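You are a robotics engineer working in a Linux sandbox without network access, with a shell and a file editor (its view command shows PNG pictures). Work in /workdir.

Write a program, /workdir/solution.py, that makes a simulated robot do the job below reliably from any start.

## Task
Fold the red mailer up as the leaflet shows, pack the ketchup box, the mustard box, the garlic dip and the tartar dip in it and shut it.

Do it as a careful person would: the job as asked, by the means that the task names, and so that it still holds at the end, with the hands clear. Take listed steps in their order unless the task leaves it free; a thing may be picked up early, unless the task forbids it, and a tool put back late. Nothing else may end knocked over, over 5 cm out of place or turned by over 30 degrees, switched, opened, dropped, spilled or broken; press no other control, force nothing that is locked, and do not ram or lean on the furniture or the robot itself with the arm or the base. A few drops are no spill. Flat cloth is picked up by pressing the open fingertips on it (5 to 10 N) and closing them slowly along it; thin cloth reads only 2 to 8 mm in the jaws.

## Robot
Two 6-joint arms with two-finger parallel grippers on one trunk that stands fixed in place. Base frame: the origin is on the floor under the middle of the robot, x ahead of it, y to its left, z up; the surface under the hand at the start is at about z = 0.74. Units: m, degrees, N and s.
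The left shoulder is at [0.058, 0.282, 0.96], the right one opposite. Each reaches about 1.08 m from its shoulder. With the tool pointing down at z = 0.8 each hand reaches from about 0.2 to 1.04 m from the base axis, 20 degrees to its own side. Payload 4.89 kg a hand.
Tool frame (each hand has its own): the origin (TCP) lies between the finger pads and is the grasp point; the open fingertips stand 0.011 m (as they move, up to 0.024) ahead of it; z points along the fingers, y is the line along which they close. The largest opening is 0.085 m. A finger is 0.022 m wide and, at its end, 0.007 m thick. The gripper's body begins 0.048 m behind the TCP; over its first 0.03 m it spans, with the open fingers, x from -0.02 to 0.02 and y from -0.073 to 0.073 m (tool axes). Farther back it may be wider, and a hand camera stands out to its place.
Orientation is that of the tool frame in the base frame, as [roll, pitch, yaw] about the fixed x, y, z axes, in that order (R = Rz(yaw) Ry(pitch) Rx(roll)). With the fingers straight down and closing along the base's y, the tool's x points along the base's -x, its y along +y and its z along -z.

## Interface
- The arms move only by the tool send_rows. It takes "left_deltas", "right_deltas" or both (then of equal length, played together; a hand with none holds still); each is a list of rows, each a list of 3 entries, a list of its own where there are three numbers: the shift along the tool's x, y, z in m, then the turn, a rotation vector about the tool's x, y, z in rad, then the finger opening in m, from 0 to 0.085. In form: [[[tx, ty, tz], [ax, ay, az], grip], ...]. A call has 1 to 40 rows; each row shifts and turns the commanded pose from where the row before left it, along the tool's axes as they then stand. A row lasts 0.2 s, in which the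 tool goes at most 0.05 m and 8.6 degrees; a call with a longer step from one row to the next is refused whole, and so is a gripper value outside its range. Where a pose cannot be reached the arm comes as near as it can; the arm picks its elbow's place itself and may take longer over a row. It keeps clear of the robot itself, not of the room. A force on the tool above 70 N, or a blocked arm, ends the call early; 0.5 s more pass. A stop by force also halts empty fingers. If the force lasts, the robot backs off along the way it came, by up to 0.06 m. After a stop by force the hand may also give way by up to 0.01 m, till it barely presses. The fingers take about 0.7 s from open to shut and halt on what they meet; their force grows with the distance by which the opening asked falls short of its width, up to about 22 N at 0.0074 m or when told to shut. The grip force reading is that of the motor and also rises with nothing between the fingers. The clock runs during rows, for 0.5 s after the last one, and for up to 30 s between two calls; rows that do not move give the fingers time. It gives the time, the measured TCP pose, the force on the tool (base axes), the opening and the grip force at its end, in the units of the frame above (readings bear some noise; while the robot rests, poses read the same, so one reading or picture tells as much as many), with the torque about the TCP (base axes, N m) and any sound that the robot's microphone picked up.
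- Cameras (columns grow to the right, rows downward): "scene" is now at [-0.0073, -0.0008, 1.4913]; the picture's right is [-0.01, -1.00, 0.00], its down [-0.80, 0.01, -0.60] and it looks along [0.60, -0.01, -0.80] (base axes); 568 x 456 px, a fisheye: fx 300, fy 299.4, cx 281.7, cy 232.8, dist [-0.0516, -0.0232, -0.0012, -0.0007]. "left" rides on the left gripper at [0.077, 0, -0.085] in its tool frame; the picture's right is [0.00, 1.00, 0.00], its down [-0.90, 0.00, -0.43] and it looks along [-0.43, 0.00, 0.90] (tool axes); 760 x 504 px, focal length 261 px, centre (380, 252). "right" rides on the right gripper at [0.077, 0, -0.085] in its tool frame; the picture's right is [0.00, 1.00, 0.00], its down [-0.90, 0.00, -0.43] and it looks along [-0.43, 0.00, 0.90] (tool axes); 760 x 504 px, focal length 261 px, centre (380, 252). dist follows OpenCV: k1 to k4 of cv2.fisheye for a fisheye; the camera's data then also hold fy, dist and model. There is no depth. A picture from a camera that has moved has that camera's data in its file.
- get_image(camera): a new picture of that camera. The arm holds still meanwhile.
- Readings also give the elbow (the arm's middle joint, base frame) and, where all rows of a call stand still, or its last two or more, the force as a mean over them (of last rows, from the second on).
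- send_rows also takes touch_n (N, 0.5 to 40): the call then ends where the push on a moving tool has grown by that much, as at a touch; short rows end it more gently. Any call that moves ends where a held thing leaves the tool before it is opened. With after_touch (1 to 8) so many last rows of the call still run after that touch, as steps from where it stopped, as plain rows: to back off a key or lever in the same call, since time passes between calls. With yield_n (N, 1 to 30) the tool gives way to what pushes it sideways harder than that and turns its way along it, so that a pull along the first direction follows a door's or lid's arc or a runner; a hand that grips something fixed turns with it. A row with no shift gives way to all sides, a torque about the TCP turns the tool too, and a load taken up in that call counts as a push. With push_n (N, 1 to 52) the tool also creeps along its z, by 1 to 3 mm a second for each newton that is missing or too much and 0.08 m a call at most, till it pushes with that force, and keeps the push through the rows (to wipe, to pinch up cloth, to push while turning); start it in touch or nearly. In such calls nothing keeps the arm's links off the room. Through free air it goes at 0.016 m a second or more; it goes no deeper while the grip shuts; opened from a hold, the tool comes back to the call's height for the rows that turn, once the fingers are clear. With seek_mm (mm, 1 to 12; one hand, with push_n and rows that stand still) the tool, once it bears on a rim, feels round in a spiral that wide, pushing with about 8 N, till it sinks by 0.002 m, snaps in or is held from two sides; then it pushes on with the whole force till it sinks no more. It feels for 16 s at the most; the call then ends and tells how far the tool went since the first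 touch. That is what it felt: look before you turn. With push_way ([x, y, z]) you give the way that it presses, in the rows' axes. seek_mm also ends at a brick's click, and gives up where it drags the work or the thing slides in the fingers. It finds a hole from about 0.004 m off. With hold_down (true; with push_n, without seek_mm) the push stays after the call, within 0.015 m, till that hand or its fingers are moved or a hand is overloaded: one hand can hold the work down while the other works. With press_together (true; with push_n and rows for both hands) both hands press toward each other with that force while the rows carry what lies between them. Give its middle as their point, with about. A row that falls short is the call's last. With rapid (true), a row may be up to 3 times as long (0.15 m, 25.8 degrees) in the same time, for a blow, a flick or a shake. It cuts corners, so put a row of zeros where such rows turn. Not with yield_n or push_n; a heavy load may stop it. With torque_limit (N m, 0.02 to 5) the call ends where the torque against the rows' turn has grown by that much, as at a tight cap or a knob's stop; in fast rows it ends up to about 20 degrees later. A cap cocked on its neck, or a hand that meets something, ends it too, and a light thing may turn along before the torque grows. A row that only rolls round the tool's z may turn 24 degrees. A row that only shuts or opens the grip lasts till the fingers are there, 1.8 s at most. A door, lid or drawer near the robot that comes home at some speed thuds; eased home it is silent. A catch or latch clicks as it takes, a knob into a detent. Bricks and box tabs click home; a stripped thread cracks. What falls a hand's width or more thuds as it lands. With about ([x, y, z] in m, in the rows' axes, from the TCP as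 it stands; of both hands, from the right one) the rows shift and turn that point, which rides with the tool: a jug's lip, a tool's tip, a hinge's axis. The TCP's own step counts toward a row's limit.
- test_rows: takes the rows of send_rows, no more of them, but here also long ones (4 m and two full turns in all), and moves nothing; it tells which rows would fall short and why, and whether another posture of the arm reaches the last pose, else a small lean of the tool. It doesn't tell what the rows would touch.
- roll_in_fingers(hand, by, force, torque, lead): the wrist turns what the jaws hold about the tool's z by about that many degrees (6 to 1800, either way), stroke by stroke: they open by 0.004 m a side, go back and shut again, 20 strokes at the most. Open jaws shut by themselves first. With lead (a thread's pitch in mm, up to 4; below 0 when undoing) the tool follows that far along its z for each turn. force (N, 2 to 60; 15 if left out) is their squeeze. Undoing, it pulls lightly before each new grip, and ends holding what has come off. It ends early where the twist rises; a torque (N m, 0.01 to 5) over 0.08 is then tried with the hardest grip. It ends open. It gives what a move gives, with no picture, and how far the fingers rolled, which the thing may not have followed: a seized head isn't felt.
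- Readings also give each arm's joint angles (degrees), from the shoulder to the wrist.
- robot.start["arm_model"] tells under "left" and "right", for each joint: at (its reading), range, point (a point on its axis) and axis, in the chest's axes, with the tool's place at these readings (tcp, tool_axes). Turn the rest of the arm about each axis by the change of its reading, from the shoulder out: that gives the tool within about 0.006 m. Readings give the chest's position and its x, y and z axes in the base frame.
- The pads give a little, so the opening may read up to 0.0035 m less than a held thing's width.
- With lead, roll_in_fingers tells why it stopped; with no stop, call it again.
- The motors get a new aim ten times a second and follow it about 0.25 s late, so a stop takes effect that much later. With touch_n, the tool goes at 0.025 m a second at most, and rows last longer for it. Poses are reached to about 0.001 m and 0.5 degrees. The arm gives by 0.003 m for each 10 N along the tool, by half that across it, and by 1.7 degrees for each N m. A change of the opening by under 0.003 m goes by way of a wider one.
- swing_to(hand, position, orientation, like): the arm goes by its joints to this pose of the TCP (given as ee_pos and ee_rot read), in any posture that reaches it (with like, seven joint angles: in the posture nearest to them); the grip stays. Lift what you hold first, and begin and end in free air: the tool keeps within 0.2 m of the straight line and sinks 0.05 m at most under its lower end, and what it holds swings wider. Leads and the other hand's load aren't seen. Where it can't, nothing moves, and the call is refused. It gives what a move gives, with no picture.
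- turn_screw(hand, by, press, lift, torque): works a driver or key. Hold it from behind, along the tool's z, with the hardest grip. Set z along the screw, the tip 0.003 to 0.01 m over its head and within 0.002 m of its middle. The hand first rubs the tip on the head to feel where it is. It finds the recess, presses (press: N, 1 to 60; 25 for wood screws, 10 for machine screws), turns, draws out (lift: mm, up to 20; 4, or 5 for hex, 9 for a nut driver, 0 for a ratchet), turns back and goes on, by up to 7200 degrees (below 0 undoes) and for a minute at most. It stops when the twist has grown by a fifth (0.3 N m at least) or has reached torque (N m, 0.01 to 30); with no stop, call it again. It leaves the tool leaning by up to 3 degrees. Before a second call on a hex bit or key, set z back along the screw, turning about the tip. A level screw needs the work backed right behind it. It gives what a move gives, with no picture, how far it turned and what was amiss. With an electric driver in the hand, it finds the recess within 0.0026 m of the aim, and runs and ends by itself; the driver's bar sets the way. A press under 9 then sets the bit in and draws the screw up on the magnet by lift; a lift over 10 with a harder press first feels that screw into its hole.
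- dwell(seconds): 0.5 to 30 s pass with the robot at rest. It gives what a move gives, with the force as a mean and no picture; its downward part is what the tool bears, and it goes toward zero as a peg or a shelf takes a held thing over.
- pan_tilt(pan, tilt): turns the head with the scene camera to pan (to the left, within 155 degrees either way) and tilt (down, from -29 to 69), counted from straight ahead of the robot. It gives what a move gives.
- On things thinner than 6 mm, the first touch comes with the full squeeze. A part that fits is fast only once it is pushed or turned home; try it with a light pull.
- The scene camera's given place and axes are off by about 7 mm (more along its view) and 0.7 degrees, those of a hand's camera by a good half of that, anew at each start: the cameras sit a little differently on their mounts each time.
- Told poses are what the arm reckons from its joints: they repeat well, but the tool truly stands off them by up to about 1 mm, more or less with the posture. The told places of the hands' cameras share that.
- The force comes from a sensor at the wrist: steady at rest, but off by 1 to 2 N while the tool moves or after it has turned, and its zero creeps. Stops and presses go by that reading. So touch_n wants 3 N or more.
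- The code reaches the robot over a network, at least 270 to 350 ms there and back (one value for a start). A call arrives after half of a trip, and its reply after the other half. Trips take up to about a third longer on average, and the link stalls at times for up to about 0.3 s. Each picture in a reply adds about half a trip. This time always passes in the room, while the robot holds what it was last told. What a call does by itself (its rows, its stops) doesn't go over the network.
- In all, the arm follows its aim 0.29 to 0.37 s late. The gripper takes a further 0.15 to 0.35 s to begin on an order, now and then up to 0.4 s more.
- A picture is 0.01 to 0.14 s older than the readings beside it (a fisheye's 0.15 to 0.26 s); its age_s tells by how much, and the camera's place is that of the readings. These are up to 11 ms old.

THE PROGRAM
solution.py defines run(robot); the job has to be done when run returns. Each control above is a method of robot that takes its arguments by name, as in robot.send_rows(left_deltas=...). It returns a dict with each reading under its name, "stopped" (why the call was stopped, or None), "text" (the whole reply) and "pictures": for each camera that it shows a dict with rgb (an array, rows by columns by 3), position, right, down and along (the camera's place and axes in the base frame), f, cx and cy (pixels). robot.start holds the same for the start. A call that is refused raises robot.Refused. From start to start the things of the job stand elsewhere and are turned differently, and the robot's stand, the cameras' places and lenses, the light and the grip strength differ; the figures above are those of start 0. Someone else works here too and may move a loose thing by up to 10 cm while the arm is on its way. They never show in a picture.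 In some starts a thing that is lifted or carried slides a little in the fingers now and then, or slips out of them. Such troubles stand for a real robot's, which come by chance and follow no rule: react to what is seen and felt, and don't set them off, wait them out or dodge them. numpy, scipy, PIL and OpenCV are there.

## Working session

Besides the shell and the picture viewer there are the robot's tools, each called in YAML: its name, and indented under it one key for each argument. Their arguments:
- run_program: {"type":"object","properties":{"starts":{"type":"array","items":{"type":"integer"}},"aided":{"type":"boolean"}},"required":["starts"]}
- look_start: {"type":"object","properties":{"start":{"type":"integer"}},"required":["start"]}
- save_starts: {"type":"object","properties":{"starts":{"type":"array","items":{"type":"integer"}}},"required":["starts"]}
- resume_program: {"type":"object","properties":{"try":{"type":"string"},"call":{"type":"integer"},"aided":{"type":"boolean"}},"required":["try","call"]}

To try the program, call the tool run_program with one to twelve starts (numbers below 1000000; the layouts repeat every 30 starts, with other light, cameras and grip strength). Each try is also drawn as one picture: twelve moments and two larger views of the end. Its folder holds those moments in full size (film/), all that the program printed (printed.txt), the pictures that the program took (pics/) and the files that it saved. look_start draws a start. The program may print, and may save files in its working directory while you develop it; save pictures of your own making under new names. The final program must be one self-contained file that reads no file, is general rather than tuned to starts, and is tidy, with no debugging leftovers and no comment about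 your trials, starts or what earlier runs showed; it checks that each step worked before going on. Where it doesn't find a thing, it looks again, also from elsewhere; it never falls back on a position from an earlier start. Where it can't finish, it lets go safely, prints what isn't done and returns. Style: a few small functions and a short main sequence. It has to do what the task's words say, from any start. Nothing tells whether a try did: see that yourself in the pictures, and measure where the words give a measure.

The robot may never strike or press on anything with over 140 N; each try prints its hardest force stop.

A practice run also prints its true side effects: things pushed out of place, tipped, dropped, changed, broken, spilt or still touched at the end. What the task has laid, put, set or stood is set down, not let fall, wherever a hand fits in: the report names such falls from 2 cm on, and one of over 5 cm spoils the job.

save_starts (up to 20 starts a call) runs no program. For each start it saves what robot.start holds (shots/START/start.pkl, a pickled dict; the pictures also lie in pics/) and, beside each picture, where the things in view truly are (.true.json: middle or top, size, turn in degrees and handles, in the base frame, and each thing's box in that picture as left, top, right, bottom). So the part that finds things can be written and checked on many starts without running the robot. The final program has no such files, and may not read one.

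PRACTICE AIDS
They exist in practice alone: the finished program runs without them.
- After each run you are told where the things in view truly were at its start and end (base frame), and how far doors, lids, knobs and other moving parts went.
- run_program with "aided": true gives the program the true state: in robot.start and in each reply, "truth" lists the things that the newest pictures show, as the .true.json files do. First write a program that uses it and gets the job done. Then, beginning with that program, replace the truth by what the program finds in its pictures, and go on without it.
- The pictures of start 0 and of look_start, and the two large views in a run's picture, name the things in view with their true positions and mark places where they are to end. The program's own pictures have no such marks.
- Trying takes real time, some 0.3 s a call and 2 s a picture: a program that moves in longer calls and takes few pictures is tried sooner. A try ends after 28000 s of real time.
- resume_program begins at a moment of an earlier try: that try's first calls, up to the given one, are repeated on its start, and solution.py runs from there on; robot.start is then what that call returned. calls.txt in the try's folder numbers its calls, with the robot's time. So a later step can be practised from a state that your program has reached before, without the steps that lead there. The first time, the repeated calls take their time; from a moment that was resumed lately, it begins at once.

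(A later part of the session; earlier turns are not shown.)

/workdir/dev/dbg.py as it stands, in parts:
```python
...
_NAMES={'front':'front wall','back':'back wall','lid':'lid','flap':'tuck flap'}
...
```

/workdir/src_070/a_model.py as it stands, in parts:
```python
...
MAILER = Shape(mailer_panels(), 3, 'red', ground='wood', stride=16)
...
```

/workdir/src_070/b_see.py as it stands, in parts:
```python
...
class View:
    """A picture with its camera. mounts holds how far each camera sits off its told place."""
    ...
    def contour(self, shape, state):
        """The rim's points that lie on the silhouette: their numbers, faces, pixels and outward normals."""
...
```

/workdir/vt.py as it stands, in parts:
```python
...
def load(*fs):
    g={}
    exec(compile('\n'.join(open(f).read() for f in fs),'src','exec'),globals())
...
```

```bash
cd /workdir; for s in 34 36 37 39 41 42 45 47 48 49; do echo "== $s"; grep -h confirm runs/077_start$s/log.txt | sed 's/   confirm //' | tr '\n' ' '; echo; done; ls runs/077_start39 runs/077_start39/pics | head -80
```

```text
== 34
ag0.96 [-0.3,-0.2,0.1] ag0.94 [-0.2,-0.2,0.0] ag0.94 [-0.2,-0.2,-0.1] ag0.91 [-0.1,0.2,-0.0] ag0.91 [-0.1,0.1,-0.0] ag0.88 [0.1,-0.2,0.1] ag0.82 [1.6,0.1,-0.6] ag0.89 [0.2,0.1,0.1] ag0.87 [-0.0,0.2,0.1] ag0.91 [-0.1,0.3,-0.0] ag0.85 [-0.2,-0.3,0.0] ag0.82 [-0.1,-0.0,-0.0] ag0.82 [-0.2,-0.1,-0.1] ag0.91 [0.0,-0.1,-0.0] ag0.91 [0.0,0.0,0.0] ag0.81 [-0.2,0.2,-0.0] ag0.94 [-0.8,0.2,-0.0] ag0.92 [-0.2,0.1,0.0] ag0.92 [-0.6,0.3,0.0] ag0.98 [0.1,-0.1,-0.1] ag0.95 [0.3,-0.0,0.4] ag0.95 [-0.2,-0.2,0.2] 
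== 36
ag0.95 [0.2,-0.1,0.1] ag0.95 [-0.1,0.2,-0.0] ag0.95 [-0.1,-0.1,-0.1] ag0.85 [0.0,-0.0,-0.0] ag0.86 [-0.2,-0.4,0.1] ag0.87 [-0.0,-0.1,-0.0] ag0.76 [3.5,-0.2,-0.9] ag0.88 [0.2,0.6,0.0] ag0.90 [0.2,0.2,0.1] ag0.86 [0.0,0.2,0.0] ag0.84 [0.0,-0.2,0.0] ag0.82 [0.0,-0.0,-0.0] ag0.87 [0.4,-0.1,-0.2] ag0.94 [-0.2,-0.3,-0.1] ag0.82 [0.1,-0.0,0.1] ag0.81 [-0.1,-0.1,0.0] ag0.89 [-0.0,0.2,0.0] ag0.84 [0.1,0.2,-0.0] ag0.92 [-0.5,0.4,-0.0] ag0.97 [-1.2,-0.7,-0.2] ag0.96 [0.2,0.0,0.2] ag0.95 [-0.0,0.1,0.3] 
== 37
ag0.91 [-0.1,0.1,0.2] ag0.89 [-0.2,0.2,-0.0] ag0.89 [-0.3,-0.1,-0.2] ag0.77 [-0.1,0.2,0.0] ag0.79 [-0.1,0.0,0.0] ag0.62 [0.3,-0.2,0.0] ag0.83 [-0.2,0.1,0.0] ag0.79 [0.3,0.8,0.1] ag0.80 [0.1,1.1,-0.0] ag0.83 [0.2,0.5,-0.0] ag0.73 [-0.1,-0.5,-0.0] ag0.65 [0.0,0.0,-0.0] ag0.81 [0.2,-0.7,-0.0] ag0.80 [-0.4,0.2,-0.6] ag0.76 [-1.2,-0.0,1.0] ag0.69 [-0.5,-0.5,0.5] ag0.70 [-1.9,0.1,1.3] ag0.71 [-0.6,0.3,0.6] ag0.73 [-0.5,0.1,0.6] ** #349 confirm FAILED the mailer has been moved ag0.92 [-0.0,-0.2,0.1] ag0.87 [0.2,0.3,0.2] ag0.94 [-0.1,-0.5,0.2] 
== 39
ag0.94 [0.2,0.1,0.1] ag0.94 [-0.0,0.4,-0.1] ag0.95 [-0.2,0.4,-0.1] ag0.90 [0.2,-0.5,0.1] ag0.88 [0.1,-0.5,0.1] ag0.90 [0.1,-0.0,0.0] ag0.94 [0.8,-0.3,-0.1] ag0.90 [-0.1,0.7,0.0] ag0.89 [-0.0,0.3,0.0] ag0.85 [-0.2,0.5,-0.0] ag0.74 [3.8,0.5,-1.0] ag0.75 [2.4,0.2,-0.7] ag0.80 [1.2,0.1,-0.6] ag0.85 [-0.2,-0.2,-0.1] ag0.82 [-3.4,-0.1,0.9] ag0.70 [-2.8,0.3,1.6] ag0.83 [-2.9,0.4,1.3] ag0.81 [-4.3,0.0,0.9] ** #311 confirm FAILED the mailer has been moved ** #337 confirm FAILED the mailer has been moved ** #363 confirm FAILED the mailer has been moved 
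== 41
ag0.96 [0.3,-0.1,0.1] ag0.95 [-0.1,0.3,-0.0] ag0.93 [-0.1,0.1,-0.1] ag0.93 [-0.1,-0.1,-0.0] ag0.94 [0.1,-0.2,0.0] ag0.83 [0.3,0.1,0.0] ag0.97 [0.9,0.0,-0.2] ag0.90 [0.1,0.4,0.0] ag0.89 [0.1,0.6,0.0] ag0.91 [-0.0,0.3,-0.0] ag0.91 [-0.3,-0.3,0.0] ag0.83 [0.1,-0.0,-0.0] ag0.87 [0.1,-0.1,-0.0] ag0.91 [-0.0,-0.2,-0.0] ag0.86 [-0.4,0.1,0.2] ag0.76 [-0.3,0.1,0.3] ag0.89 [-0.4,0.1,0.3] ag0.85 [-0.0,0.2,0.1] ag0.90 [-0.3,0.2,0.3] ag0.98 [-3.8,0.1,-0.4] ag0.96 [0.2,0.0,0.4] ag0.96 [-0.2,-0.2,0.2] 
== 42
ag0.96 [-0.3,0.2,0.0] ag0.93 [-0.2,0.0,-0.0] ag0.93 [-0.0,0.0,-0.1] ag0.90 [-0.2,0.2,-0.0] ag0.90 [0.0,-0.2,0.0] ag0.85 [0.2,-0.1,-0.0] ag0.86 [0.4,0.1,-0.1] ag0.88 [0.2,0.4,0.0] ag0.86 [0.4,0.4,0.0] ag0.86 [0.3,0.4,0.1] ag0.90 [-0.1,-0.4,-0.0] ag0.81 [-0.1,-0.3,0.0] ag0.83 [-0.2,-0.4,-0.0] ag0.88 [-0.2,0.0,-0.1] ag0.87 [-0.1,0.0,0.1] ag0.74 [-0.2,0.1,-0.1] ag0.82 [-0.4,0.1,0.1] ag0.85 [-0.0,0.2,-0.1] ag0.88 [-0.6,0.3,0.1] ag0.95 [-0.3,-0.7,-0.1] ag0.93 [0.2,0.2,0.2] ag0.96 [-0.5,-0.6,0.3] 
== 45
ag0.95 [-0.1,-0.0,0.1] ag0.93 [-0.0,-0.1,0.0] ag0.93 [-0.1,-0.2,-0.1] ag0.88 [0.0,0.7,-0.0] ag0.86 [-0.0,-0.1,-0.0] ag0.78 [0.1,-0.2,0.1] ag0.92 [1.3,0.9,-0.3] ag0.90 [0.1,0.2,0.1] ag0.91 [0.2,0.4,0.1] ag0.87 [-0.0,0.3,0.0] ag0.90 [-0.0,-0.1,-0.0] ag0.68 [0.1,0.2,-0.1] ag0.70 [0.0,-0.0,-0.1] ag0.89 [0.0,-0.2,0.1] ag0.86 [0.1,-0.1,-0.1] ag0.80 [-1.2,-0.0,0.3] ag0.86 [-0.1,0.1,0.6] ag0.82 [-2.1,0.0,1.2] ag0.83 [-0.1,0.5,0.3] ag0.80 [-0.2,0.2,0.5] ** #361 confirm FAILED the mailer has been moved ** #368 confirm FAILED the mailer has been moved ag0.95 [-1.7,-0.7,0.1] ag0.96 [0.3,0.1,0.2] ag0.93 [-0.2,0.3,0.2] 
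== 47
ag0.97 [0.0,-0.2,0.0] ag0.95 [-0.1,-0.5,0.0] ag0.95 [-0.2,-0.2,-0.0] ag0.94 [0.1,0.7,-0.1] ag0.92 [0.1,-0.1,-0.0] ag0.85 [-0.2,-0.2,0.0] ag0.96 [0.6,0.7,-0.2] ag0.88 [0.1,0.5,0.1] ag0.89 [-0.1,0.4,0.1] ag0.86 [0.0,0.1,0.1] ag0.83 [-0.1,0.0,-0.1] ag0.89 [-0.0,0.1,-0.1] ag0.83 [-0.1,-0.1,-0.0] ag0.92 [0.0,-0.1,-0.0] ag0.92 [-0.0,-0.2,0.1] ag0.84 [-0.7,-0.3,-0.2] ag0.93 [-1.0,0.0,0.0] ag0.92 [-0.1,0.1,-0.0] ag0.94 [-0.8,0.0,0.0] ag0.97 [-1.1,-0.3,-0.1] ag0.92 [0.0,-0.3,0.2] ag0.96 [-0.3,0.1,0.2] 
== 48
ag0.97 [-0.1,0.0,0.0] ag0.94 [-0.1,0.1,-0.0] ag0.94 [-0.2,-0.2,-0.1] ag0.92 [0.4,0.4,-0.0] ag0.91 [0.2,-0.0,-0.0] ag0.88 [-0.1,-0.2,-0.1] ag0.95 [0.8,-0.0,-0.1] ag0.89 [-0.1,0.5,0.1] ag0.89 [0.0,0.4,0.1] ag0.85 [0.0,0.3,0.0] ag0.91 [-0.2,-0.4,0.0] ag0.88 [0.0,0.0,0.0] ag0.85 [0.1,-0.2,-0.0] ag0.90 [0.2,-0.2,0.0] ag0.93 [-0.1,-0.1,-0.0] ag0.84 [-0.2,0.1,-0.1] ag0.94 [-0.4,0.2,-0.1] ag0.94 [-0.5,0.1,-0.0] ag0.94 [-0.7,0.0,-0.1] ag0.98 [-0.7,-0.2,-0.1] ag0.96 [0.2,-0.2,0.2] ag0.95 [-0.4,0.1,0.3] 
== 49
ag0.97 [0.1,0.1,0.0] ag0.95 [0.0,0.3,-0.1] ag0.93 [-0.2,0.4,-0.1] ag0.92 [0.1,-0.1,-0.0] ag0.91 [-0.1,-0.7,0.0] ag0.89 [-0.0,0.2,-0.0] ag0.77 [2.4,-0.2,-0.5] ag0.93 [0.0,0.6,0.0] ag0.92 [-0.0,0.7,0.0] ag0.87 [-0.1,0.4,-0.0] ag0.87 [0.1,-0.7,0.1] ag0.85 [0.1,-0.3,0.0] ag0.89 [-0.1,-0.3,0.0] ag0.94 [0.0,-0.4,0.0] ag0.83 [-0.0,0.4,-0.0] ag0.69 [-0.2,0.4,0.1] ag0.86 [-0.3,0.5,0.1] ag0.80 [0.1,0.3,0.1] ag0.83 [-0.2,0.4,0.1] ag0.98 [-0.8,-0.7,0.1] ag0.97 [0.0,0.3,-0.0] ag0.96 [-0.1,-0.0,0.2] 
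runs/077_start39:
calls.txt
film
film.png
log.txt
look041.pkl
look056.pkl
look071.pkl
look083.pkl
look097.pkl
look111.pkl
look127.pkl
look139.pkl
look160.pkl
look176.pkl
look188.pkl
look212.pkl
look220.pkl
look228.pkl
look250.pkl
look272.pkl
look298.pkl
look324.pkl
look350.pkl
look376.pkl
pics
printed.txt
solution.py
states.txt

runs/077_start39/pics:
000_left.json
000_left.png
000_right.json
000_right.png
000_scene.json
000_scene.png
003_scene.json
003_scene.png
004_left.json
004_left.png
005_right.json
005_right.png
008_scene.json
008_scene.png
016_scene.json
016_scene.png
017_left.json
017_left.png
018_right.json
018_right.png
021_left.json
021_left.png
022_right.json
022_right.png
025_left.json
025_left.png
026_right.json
026_right.png
028_left.json
028_left.png
030_right.json
030_right.png
031_scene.json
031_scene.png
033_left.json
033_left.png
051_left.json
051_left.png
052_right.json
052_right.png
055_left.json
055_left.png
072_left.json
072_left.png
073_right.json
073_right.png
075_right.json
075_right.png
090_left.json
```

```bash
cd /workdir && grep -n -e '^@@' -e '^\*\*' -e confirm runs/077_start39/log.txt | tail -34 | cut -c1-260; echo; grep -n -e '^@@' -e '^\*\*' -e confirm runs/077_start45/log.txt | tail -14 | cut -c1-260;  grep -n -e '^@@' -e '^\*\*' -e confirm runs/077_start37/log.txt | tail -12 | cut -c1-260; cat vt.py; ls runs/077_start39/pics | grep png | tail -42 | tr '\n' ' '
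```

```text
80:@@ #97 real407 [499.9,219.5,0.8] FW84 BW76 L-15 TF38 LFE84 LBE90 RFE-37 RBE-21 ag0.93 err[2.9,-0.5,-0.2] FW+3 LBE+6
82:   confirm ag0.94 [0.8,-0.3,-0.1]
93:@@ #111 real480 [500.1,220.2,0.8] FW80 BW61 L-15 TF38 LFE84 LBE89 RFE84 RBE83 ag0.93 err[2.1,0.2,-0.2] LBE+5
95:   confirm ag0.90 [-0.1,0.7,0.0]
108:@@ #127 real548 [500.4,220.2,0.9] FW80 BW61 L-15 TF38 LFE84 LBE89 LIW44 RFE84 RBE83 ag0.92 err[1.4,0.2,-0.1] FW+3 LBE+5
110:   confirm ag0.89 [-0.0,0.3,0.0]
119:@@ #139 real600 [500.7,220.6,0.9] FW80 BW61 L-15 TF38 LFE84 LBE89 LOW41 LIW37 RFE84 RBE83 ag0.85 err[1.7,0.6,-0.1] LBE+4 LOW+5 LIW-4 RBE+3
121:   confirm ag0.85 [-0.2,0.5,-0.0]
139:@@ #160 real705 [501.5,221.2,0.6] FW93 BW84 L-16 TF38 LFE84 LBE89 LOW90 LWT81 LIW99 RFE84 RBE84 ag0.84 err[1.5,0.2,-0.4] FW+9 LFE-5 RFE+3 RBE+3
141:   confirm ag0.74 [3.8,0.5,-1.0]
154:@@ #176 real764 [503.1,222.1,0.2] FW93 BW85 L-16 TF38 LFE85 LBE89 LOW90 LWT81 LIW99 RFE84 RBE84 RIW41 ag0.76 err[3.1,0.1,-0.8] FW+9 LFE-5 RFE+3 RBE+3
156:   confirm ag0.75 [2.4,0.2,-0.7]
165:@@ #188 real809 [505.2,222.5,0.0] FW93 BW86 L-17 TF38 LFE85 LBE89 LOW90 LWT81 LIW99 RFE84 RBE84 ROW35 RIW44 ag0.85 err[4.2,0.5,-1.0] FW+9 LFE-4 RBE+3 RIW+4
167:   confirm ag0.80 [1.2,0.1,-0.6]
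187:@@ #212 real898 [511.7,223.8,0.1] FW82 BW87 L-18 TF38 LFE85 LBE89 LOW90 LWT81 LIW99 RFE84 RBE84 ROW89 RWT81 RIW99 ag0.81 err[7.7,-0.2,0.1] BW+3 LFE-5 RFE-6 RBE-6
189:   confirm ag0.85 [-0.2,-0.2,-0.1]
194:@@ #220 real916 [512.0,223.8,0.1] FW82 BW88 L-18 TF38 LFE84 LBE89 LOW90 LWT87 LIW93 RFE84 RBE84 ROW89 RWT81 RIW99 ag0.80 err[7.0,-0.2,0.1] BW+4 LFE-5 RFE-6 RBE-5
196:   confirm ag0.82 [-3.4,-0.1,0.9]
201:@@ #228 real935 [512.1,224.0,0.1] FW83 BW89 L-19 TF38 LFE84 LBE89 LOW90 LWT87 LIW93 RFE83 RBE84 ROW89 RWT87 RIW93 ag0.79 err[7.1,-0.0,0.1] BW+4 L-3 LFE-5 RFE-6 RBE-5 RWT+3
211:   confirm ag0.70 [-2.8,0.3,1.6]
219:@@ #250 real984 [511.9,224.1,0.1] FW83 BW89 L-20 TF38 LFE84 LBE89 LOW90 LWT87 LIW93 RFE83 RBE84 ROW89 RWT87 RIW93 ag0.81 err[6.9,0.1,0.1] BW+4 L-3 LFE-6 RFE-6 RBE-5 RWT+3
230:   confirm ag0.83 [-2.9,0.4,1.3]
238:@@ #272 real1033 [512.3,223.8,0.1] FW82 BW89 L-20 TF38 LFE84 LBE89 LOW90 LWT87 LIW93 RFE83 RBE85 ROW89 RWT87 RIW93 ag0.84 err[7.3,-0.2,0.1] BW+5 L-3 LFE-6 RFE-6 RBE-5 RWT+3
253:   confirm ag0.81 [-4.3,0.0,0.9]
261:@@ #298 real1094 [512.4,223.5,0.0] FW82 BW89 L-20 TF38 LFE84 LBE89 LOW90 LWT87 LIW93 RFE83 RBE85 ROW89 RWT87 RIW93 ag0.81 err[7.4,-0.5,0.0] BW+5 L-4 LFE-6 RFE-6 RBE-5 RWT+3
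272:** #311 confirm FAILED the mailer has been moved
279:** #317 pack FAILED the mailer has been moved
285:@@ #324 real1146 [512.4,223.7,0.1] FW82 BW89 L-21 TF38 LFE84 LBE89 LOW90 LWT87 LIW93 RFE83 RBE85 ROW89 RWT87 RIW93 ag0.81 err[7.4,-0.3,0.1] BW+5 L-4 LFE-6 RFE-6 RBE-5 RWT+3
296:** #337 confirm FAILED the mailer has been moved
303:** #343 pack FAILED the mailer has been moved
309:@@ #350 real1201 [512.2,223.6,0.1] FW82 BW89 L-21 TF38 LFE84 LBE89 LOW90 LWT87 LIW93 RFE83 RBE85 ROW89 RWT87 RIW93 ag0.78 err[7.2,-0.4,0.1] BW+5 L-4 LFE-6 RFE-6 RBE-5 RWT+3
320:** #363 confirm FAILED the mailer has been moved
327:** #369 pack FAILED the mailer has been moved
333:@@ #376 real1260 [512.1,223.5,0.1] FW82 BW89 L-21 TF38 LFE84 LBE89 LOW90 LWT87 LIW93 RFE83 RBE85 ROW89 RWT87 RIW93 ag0.84 err[7.1,-0.5,0.1] BW+5 L-4 LFE-6 RFE-6 RBE-5 RWT+3

307:   confirm ag0.80 [-0.2,0.2,0.5]
315:@@ #359 real1211 [560.5,244.0,0.4] FW82 BW89 L-19 TF38 LFE84 LBE85 LOW89 LWT87 LIW93 RFE83 RBE85 ROW89 RWT86 RIW93 ag0.86 err[6.5,2.0,0.4] BW+5 L-3 LFE-6 LBE-4 LWT+3 RFE-7 RBE-4
318:** #361 confirm FAILED the mailer has been moved
319:** #361 fold_wings FAILED the mailer has been moved
323:@@ #366 real1226 [564.0,244.2,0.4] FW81 BW90 L-22 TF38 LFE84 LBE85 LLW5 LOW89 LWT87 LIW93 RFE83 RBE85 RLW6 ROW89 RWT86 RIW93 ag0.85 err[10.0,2.2,0.4] FW-4 BW+6 L-6 LFE-6 LBE-4 LLW+5 LWT+3 RFE-7 RBE-4 RLW+6
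325:** #368 confirm FAILED the mailer has been moved
326:** #368 fold_wings FAILED the mailer has been moved
330:@@ #373 real1241 [554.0,244.2,0.4] FW81 BW85 L-22 TF38 LFE84 LBE85 LLW5 LOW89 LWT87 LIW93 RFE82 RBE85 RLW4 ROW89 RWT86 RIW93 ag0.85 err[-0.0,2.2,0.4] FW-4 L-6 LFE-6 LBE-4 LLW+5 LWT+3 RFE-7 RBE-4 RLW+4
332:   confirm ag0.95 [-1.7,-0.7,0.1]
349:@@ #393 real1341 [603.0,247.3,-1.8] FW81 BW85 L60 TF38 LFE84 LBE85 LLW87 LOW90 LWT87 LIW93 RFE83 RBE85 RLW88 ROW90 RWT86 RIW93 ag0.97 err[-1.0,2.3,0.2] FW-4 LFE-6 LBE-4 LWT+3 RFE-7 RBE-5
351:   confirm ag0.96 [0.3,0.1,0.2]
360:@@ #405 real1393 [607.1,247.8,-2.6] FW82 BW85 L80 TF90 LFE84 LBE85 LLW87 LOW89 LWT87 LIW93 RFE83 RBE85 RLW88 ROW89 RWT86 RIW93 ag0.95 err[0.1,1.8,0.4] LFE-6 LBE-4 LWT+3 RFE-7 RBE-5
362:   confirm ag0.93 [-0.2,0.3,0.2]
366:@@ #412 real1413 [606.9,248.0,-2.6] FW84 BW85 L95 TF85 LFE84 LBE85 LLW87 LOW89 LWT87 LIW93 RFE83 RBE85 RLW88 ROW89 RWT86 RIW93 ag0.96 err[-0.1,2.0,0.4] LFE-5 LBE-4 LWT+3 LIW-3 RFE-6 RBE-5
277:@@ #321 real1070 [494.3,245.7,-0.7] FW83 BW90 L-22 TF29 LFE84 LBE85 LOW90 LWT87 LIW93 RFE85 RBE85 ROW89 RWT87 RIW93 ag0.78 err[6.3,-1.3,0.3] BW+5 L-4 TF-9 LFE-5 LBE-4 RFE-5 RBE-5
290:   confirm ag0.73 [-0.5,0.1,0.6]
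298:@@ #347 real1118 [494.8,245.8,-0.7] FW83 BW90 L-22 TF29 LFE84 LBE85 LOW90 LWT87 LIW93 RFE85 RBE85 ROW89 RWT87 RIW93 ag0.81 err[6.8,-1.2,0.3] BW+6 L-4 TF-9 LFE-6 LBE-4 RFE-5 RBE-4
301:** #349 confirm FAILED the mailer has been moved
302:** #349 fold_wings FAILED the mailer has been moved
306:@@ #354 real1132 [489.2,245.9,-0.8] FW83 BW86 L-19 TF29 LFE84 LBE85 LLW2 LOW90 LWT87 LIW93 RFE84 RBE85 RLW17 ROW88 RWT87 RIW93 ag0.87 err[1.2,-1.1,0.2] TF-9 LFE-6 LBE-4 RFE-5 RBE-4 RLW+17
308:   confirm ag0.92 [-0.0,-0.2,0.1]
325:@@ #374 real1222 [608.0,245.0,-1.5] FW81 BW85 L62 TF30 LFE84 LBE85 LLW88 LOW89 LWT87 LIW93 RFE84 RBE85 RLW88 ROW88 RWT87 RIW93 ag0.92 err[-0.0,-1.0,-0.5] FW-4 L+3 TF-8 LFE-5 LBE-4 RFE-5 RBE-5
327:   confirm ag0.87 [0.2,0.3,0.2]
336:@@ #386 real1268 [612.1,245.9,-2.4] FW83 BW84 L80 TF90 LFE84 LBE85 LLW88 LOW89 LWT87 LIW93 RFE84 RBE85 RLW88 ROW88 RWT87 RIW93 ag0.94 err[1.1,-1.1,-0.4] LFE-5 LBE-5 RFE-5 RBE-5
338:   confirm ag0.94 [-0.1,-0.5,0.2]
342:@@ #393 real1285 [612.1,245.9,-2.5] FW84 BW84 L95 TF85 LFE84 LBE85 LLW88 LOW89 LWT87 LIW93 RFE84 RBE84 RLW88 ROW88 RWT87 RIW93 ag0.94 err[1.1,-1.1,-0.5] LFE-5 LBE-5 RFE-5 RBE-5
import pickle,json,glob,numpy as np,cv2,sys
def load(*fs):
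    g={}
    exec(compile('\n'.join(open(f).read() for f in fs),'src','exec'),globals())
def start(n):
    s=pickle.load(open(f'shots/{n}/start.pkl','rb'))
    T={}
    for f in glob.glob(f'shots/{n}/pics/*.true.json'):
        for t in json.load(open(f))['things']: T[t['name']]=t
    m=T['red mailer']
    return s,T,dict(x=m['centre'][0]*1e3,y=m['centre'][1]*1e3,z=743.,yaw=m['yaw']+90,**{k:0. for k in CREASES})
def draw(view,shape,st,im=None):
    im=np.ascontiguousarray(view.camera['rgb'][...,::-1]) if im is None else im
    i,f,p,n=view.contour(shape,st); o=view.edge_offsets(shape,p,n,2.5)
    for q,d in zip(p,o): cv2.circle(im,tuple(np.int32(q*4)),4,(0,255,0) if np.isfinite(d) else (255,0,0),-1,cv2.LINE_AA,2)
    return im
def pic(path,mounts):
    c=json.load(open(path+'.json')); c['rgb']=cv2.imread(path+'.png')[...,::-1].copy()
    return View(path.split('_')[-1],c,mounts)
def states(run):
    return [eval(l) for l in open(run+'/states.txt')]
263_left.png 268_left.png 269_right.png 272_right.png 274_right.png 277_right.png 283_left.png 284_right.png 292_left.png 293_right.png 295_right.png 297_right.png 300_right.png 307_left.png 308_right.png 315_left.png 316_right.png 322_right.png 324_right.png 328_right.png 334_left.png 335_right.png 343_left.png 344_right.png 346_right.png 348_right.png 351_right.png 357_left.png 370_left.png 371_right.png 373_right.png 375_right.png 378_right.png 385_left.png 397_left.png 398_right.png 400_right.png 402_right.png 405_right.png 412_left.png 424_left.png 425_right.png 
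```

```bash
cd /workdir && cat rl.py; for d in runs/070_* runs/077_*; do echo -n "$d: "; grep '^@@ #' $d/log.txt | grep -o 'err\[[^,]*' | sed 's/err\[//' | tr '\n' ' '; echo; done
```

```text
"""replay looks: rl.py run [draw numbers]"""
import sys,pickle,glob,time,vt
vt.load(*sorted(glob.glob('src/*.py')),'dev/dbg.py'); from vt import *
run=(glob.glob(f'runs/{sys.argv[1]}')+glob.glob(f'runs/{sys.argv[1]}_*'))[0]; st=None; ims=[]
for f in sorted(glob.glob(run+'/look*.pkl')):
    n=int(f[-7:-4])
    if sys.argv[2:] and str(n) not in sys.argv[2:]: continue
    pics,mounts,state,exp,T=pickle.load(open(f,'rb')); vt._T.clear(); vt._T.update(T)
    vs=[View(k,{**c,'rgb':cv2.imdecode(c['rgb'],1)},mounts) for k,c in pics]
    if st and not sys.argv[2:]: state={**state,**{k:st[k] for k in CREASES}}
    t=time.time(); st=vt._read(vs,state,exp)
    print(n,'%.1fs ag%.2f'%(time.time()-t,agreement(MAILER,vs,st)),' '.join(f'{vt._ab(k)}{st[k]:.0f}' for k in exp),vt._err(st))
    ims.append(np.hstack([draw(v,MAILER,st) for v in vs]))
if sys.argv[2:]: cv2.imwrite('pics/a.png',np.vstack(ims))
runs/070_start0: -3.3 -2.9 1.5 1.9 1.2 0.6 1.7 1.6 0.7 0.9 4.3 3.5 1.5 5.6 6.2 6.4 6.5 6.2 6.1 5.7 0.6 1.9 1.7 
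runs/070_start1: -1.3 -1.5 0.9 0.9 0.9 0.6 1.5 0.6 1.0 1.3 0.7 1.2 0.3 0.5 0.7 0.6 0.9 1.1 1.1 0.9 0.9 1.1 1.0 
runs/070_start13: -2.5 -3.8 -3.1 -4.2 -0.1 -0.5 -0.2 -0.9 0.6 -0.8 -1.5 -1.2 -0.5 -0.9 -0.5 
runs/070_start14: -1.4 -1.6 -0.4 -0.7 0.1 -1.4 -0.1 -0.9 -0.6 -0.3 -0.6 -0.9 -0.4 0.2 3.7 4.1 4.9 4.9 4.5 4.7 -1.1 -0.5 -0.6 
runs/070_start2: -4.1 -4.8 -0.0 -0.2 -0.9 -1.0 -0.7 -0.8 -1.5 -1.2 -0.7 -1.1 -1.2 -1.1 -1.0 -1.0 -1.0 -0.7 -0.9 -0.8 -0.4 -0.6 -0.8 
runs/070_start27: -1.9 -1.6 -1.2 -1.4 -1.0 -1.4 -1.4 -1.8 -1.4 -1.9 -1.4 -1.7 -1.3 -1.4 -0.8 -1.1 -0.9 -1.0 -0.6 -0.8 -2.3 -1.5 -1.6 
runs/070_start29: -1.8 -2.7 -1.1 -0.2 -0.7 -1.6 -0.1 -0.9 -1.7 -1.4 -0.9 -1.2 -0.9 -1.2 3.3 2.9 3.6 4.3 4.4 4.3 -2.1 -0.9 -1.2 
runs/070_start3: -3.6 -2.6 -1.5 -1.2 -1.2 -1.4 0.1 -1.4 -0.6 -2.0 -0.8 -1.2 -0.9 -1.5 -1.3 -1.2 -1.2 -1.1 -1.1 -1.2 -2.3 -0.8 -1.2 
runs/077_start34: -1.0 -2.8 0.3 0.2 0.5 0.4 0.6 -0.7 -0.1 -0.6 0.5 -0.1 0.3 -0.2 -0.1 -0.2 0.1 -0.3 -0.3 -0.2 -0.2 -0.2 -0.2 
runs/077_start36: 1.1 1.6 1.2 0.9 0.9 0.4 1.2 1.0 0.5 0.8 0.8 0.4 0.9 0.7 1.0 0.9 0.8 0.7 1.1 0.9 0.7 0.2 0.6 
runs/077_start37: -6.1 -6.7 1.0 0.7 0.2 0.0 0.7 0.3 0.9 0.2 0.6 1.2 0.4 6.0 6.5 6.4 6.8 6.6 7.0 6.3 6.8 1.2 -0.0 1.1 1.1 
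runs/077_start39: 0.8 0.5 2.4 2.2 2.4 1.5 2.9 2.1 1.4 1.7 1.5 3.1 4.2 7.7 7.0 7.1 6.9 7.3 7.4 7.4 7.2 7.1 
runs/077_start41: -2.6 -2.4 1.2 1.0 1.1 1.0 1.5 1.3 0.6 1.4 0.9 1.6 0.7 1.2 5.8 5.5 6.0 6.3 5.8 5.9 0.6 0.7 0.7 
runs/077_start42: -2.8 -3.7 0.0 -0.3 -1.0 -0.5 0.4 -0.4 -1.2 -1.1 -0.7 -0.3 -0.9 -0.2 -0.3 -0.2 -0.1 -0.1 -0.1 0.2 -2.0 -0.5 -0.6 
runs/077_start45: -2.7 -2.3 -0.2 0.7 -0.3 -0.1 0.9 0.3 -0.5 -0.2 -0.5 0.6 0.0 0.2 0.6 5.7 5.3 5.9 6.5 6.5 6.3 6.5 10.0 -0.0 -1.0 0.1 -0.1 
runs/077_start47: -0.6 -2.3 -1.4 -1.6 -1.3 -1.8 -1.1 -1.5 -1.3 -2.0 -1.5 -0.7 -1.5 -1.4 -1.3 -1.1 -0.6 -0.6 -0.5 -0.6 -2.8 -1.3 -1.3 
runs/077_start48: -0.2 -1.2 -0.6 -1.1 -0.5 -1.2 -0.6 -0.9 -1.1 -0.7 -0.8 -0.9 -0.7 -1.1 -0.8 -0.9 -1.0 -0.9 -0.7 -0.6 -1.6 -1.1 -1.0 
runs/077_start49: 1.8 2.2 0.5 1.2 1.2 0.3 0.9 0.3 0.9 0.9 1.0 0.8 0.1 0.4 0.5 0.3 0.4 0.5 0.6 0.6 0.4 0.6 0.1 0.3 0.7 
```

```bash
cd /workdir && python3 rl.py 077_start39 160 228
```

```text
160 0.7s ag0.84 LOW90 LWT81 LIW99 FW93 BW84 err[1.5,0.2,-0.4] FW+9 LFE-5 RFE+3 RBE+3
228 0.7s ag0.79 ROW89 RWT87 RIW93 err[7.1,-0.0,0.1] BW+4 L-3 LFE-5 RFE-6 RBE-5 RWT+3
```

View /workdir/pics/a.png

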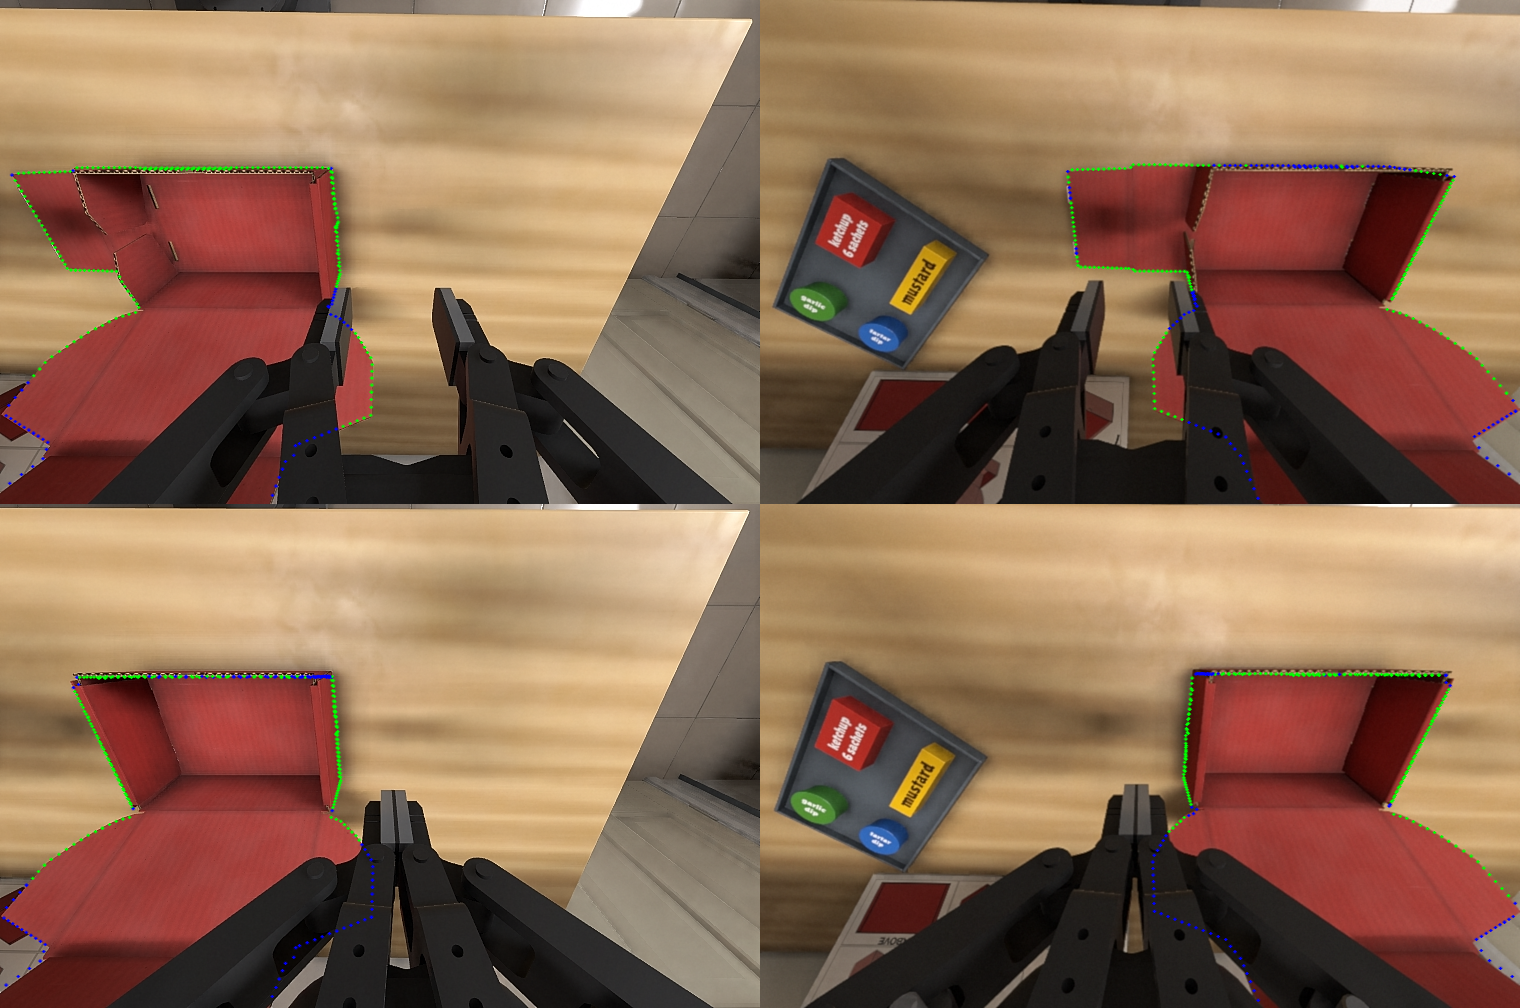

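```bash
cd /workdir && cat > z1.py <<'E'
import sys,pickle,glob,time,vt
vt.load(*sorted(glob.glob('src/*.py')),'dev/dbg.py'); from vt import *
rows=[]
for run,n in (('077_start39',228),('077_start34',None),('077_start37',None),('070_start0',None)):
    fs=sorted(glob.glob(f'runs/{run}/look*.pkl')); f=fs[13]
    pics,mounts,state,exp,T=pickle.load(open(f,'rb'))
    v=[View(k,{**c,'rgb':cv2.imdecode(c['rgb'],1)},mounts) for k,c in pics][0]
    m=T['red mailer']; st={**state,'x':m['centre'][0]*1e3,'y':m['centre'][1]*1e3,'yaw':m['yaw']+90,**{k:T[n]['now'] for k,n in vt._NAMES.items() if n in T}}
    i,fc,p,nn=v.contour(MAILER,st)
    x0,y0,w,h,z=200,155,150,35,5
    a=cv2.resize(np.ascontiguousarray(v.camera['rgb'][y0:y0+h,x0:x0+w,::-1]),None,fx=z,fy=z,interpolation=0)
    c=np.dstack([0*v.colour['red'],(v.colour['wood']>0)*160,(v.colour['red']>0)*255]).astype(np.uint8)
    b=cv2.resize(c[y0:y0+h,x0:x0+w],None,fx=z,fy=z,interpolation=0)
    for im in (a,b):
        for q in p: cv2.circle(im,tuple(np.int32((q-(x0,y0)+.5)*z)),2,(255,255,0),-1)
    rows.append(np.hstack([a,b]))
cv2.imwrite('pics/a.png',np.vstack(rows))
E
python3 z1.py
```

```text
(no output)
```

View /workdir/pics/a.png

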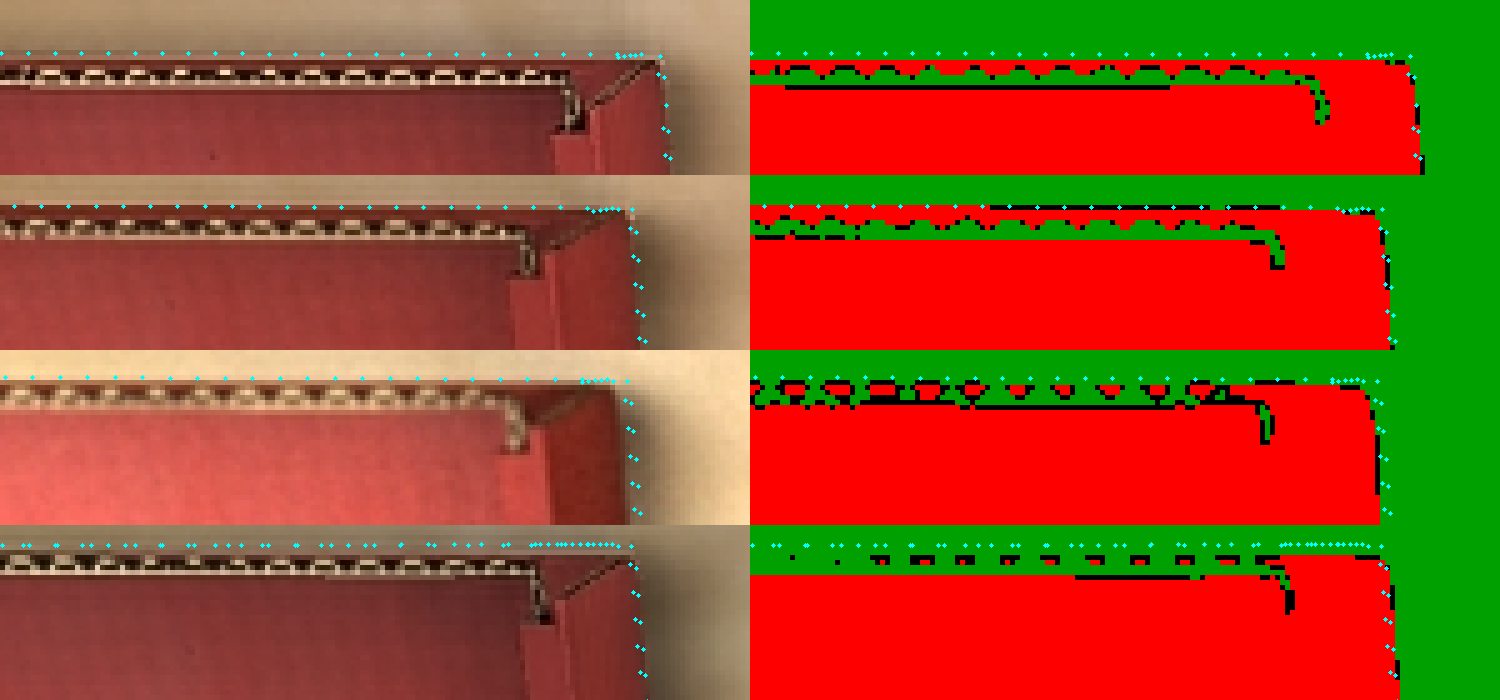

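```bash
cd /workdir; grep -n -A26 '^#189' runs/077_start45/log.txt | cut -c1-330; grep -E '^ *(199|200|201)\b' runs/077_start45/calls.txt | cut -c1-600; echo; grep -A24 '^#141' runs/077_start47/log.txt | cut -c1-300
```

```text
199 438.2 s send_rows
200 439.6 s send_rows
201 441.1 s send_rows

#141 313s steady_end_walls |r[1,-110,82] w85 F[2,-5,1] 
   confirm ag0.86 [0.0,0.1,0.1]
#143 318s steady_end_walls |r[1,-109,59] w32 F[2,-5,8] BW=86 FW=92
#144 322s roll_side |l[0,113,82] w0 F[-1,2,1] (r[1,-5,7]) LBE=89 LFE=90 LIW=49 LOW=84
#145 325s roll_side |l[0,95,73] w0 F[-6,2,29] (r[2,-6,8]) LIW=53 LOW=90 LWT=68
#146 327s roll_side |l[0,204,108] w0 F[0,0,1] (r[1,-6,7]) LIW=42 LOW=47 LWT=34
#147 330s roll_side |l[0,92,76] w60 F[-1,2,1] (r[1,-6,7]) LOW=85
#148 334s roll_side |l[0,90,35] w40 F[-1,0,2] (r[1,-5,8]) LIW=80 LOW=89 LWT=62
#149 338s roll_side |r[0,-230,196] w32 F[1,-5,1] BW=82 FW=86
#150 341s roll_side |l[5,104,21] w11 F[1,-2,6] LIW=116
#151 343s roll_side |l[5,105,21] w9 F[2,0,6] LIW=118
#152 345s roll_side |l[5,105,21] w9 F[0,0,1] 
#153 347s roll_side |l[6,105,16] w9 F[-2,0,22] 
#154 348s roll_side |l[6,105,13] w9 F[-2,0,26] LIW=116
#155 349s roll_side |l[5,105,10] w9 F[5,1,10] LIW=109 LWT=71
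#156 351s roll_side |l[5,105,8] w9 F[4,-1,25] !!heard: click, click BW=84 LIW=92 LWT=88 M=[464,226,742,-1,0]
#157 352s roll_side |l[6,105,7] w9 F[3,1,2] !!stopped in row 1 (left hand): the force on the tool passed its limit at 70 N  LIW=90 LWT=90
** #157 roll_side FAILED stopped in row 1 (left hand): the force on the tool passed its limit at 70 N (the readings are from after the stop); the commanded pose is now the measured one
#158 355s recover |l[8,105,9] w22 F[0,0,0] M=[466,226,741,-1,0]
#159 356s recover |l[-11,105,54] w22 F[0,-1,0] 
#160 358s let_go |l[-12,105,115] w22 F[0,0,0] 
#161 359s recover |r[1,-230,198] w44 F[2,-5,1] 
#162 363s look |l[-32,169,200] w22 F[0,0,0] |r[-30,-169,200] w44 F[1,0,1] 
@@ #164 real715 [464.5,226.2,-1.4] FW93 BW84 L-17 TF38 LFE84 LBE88 LOW89 LWT81 LIW99 RFE84 RBE82 ag0.93 err[-1.5,0.2,-0.4] FW+7 LFE-5 LWT-8 LIW+9 RBE+3
#165 369s hold |l[1,50,19] w0 F[-1,0,2] 
```

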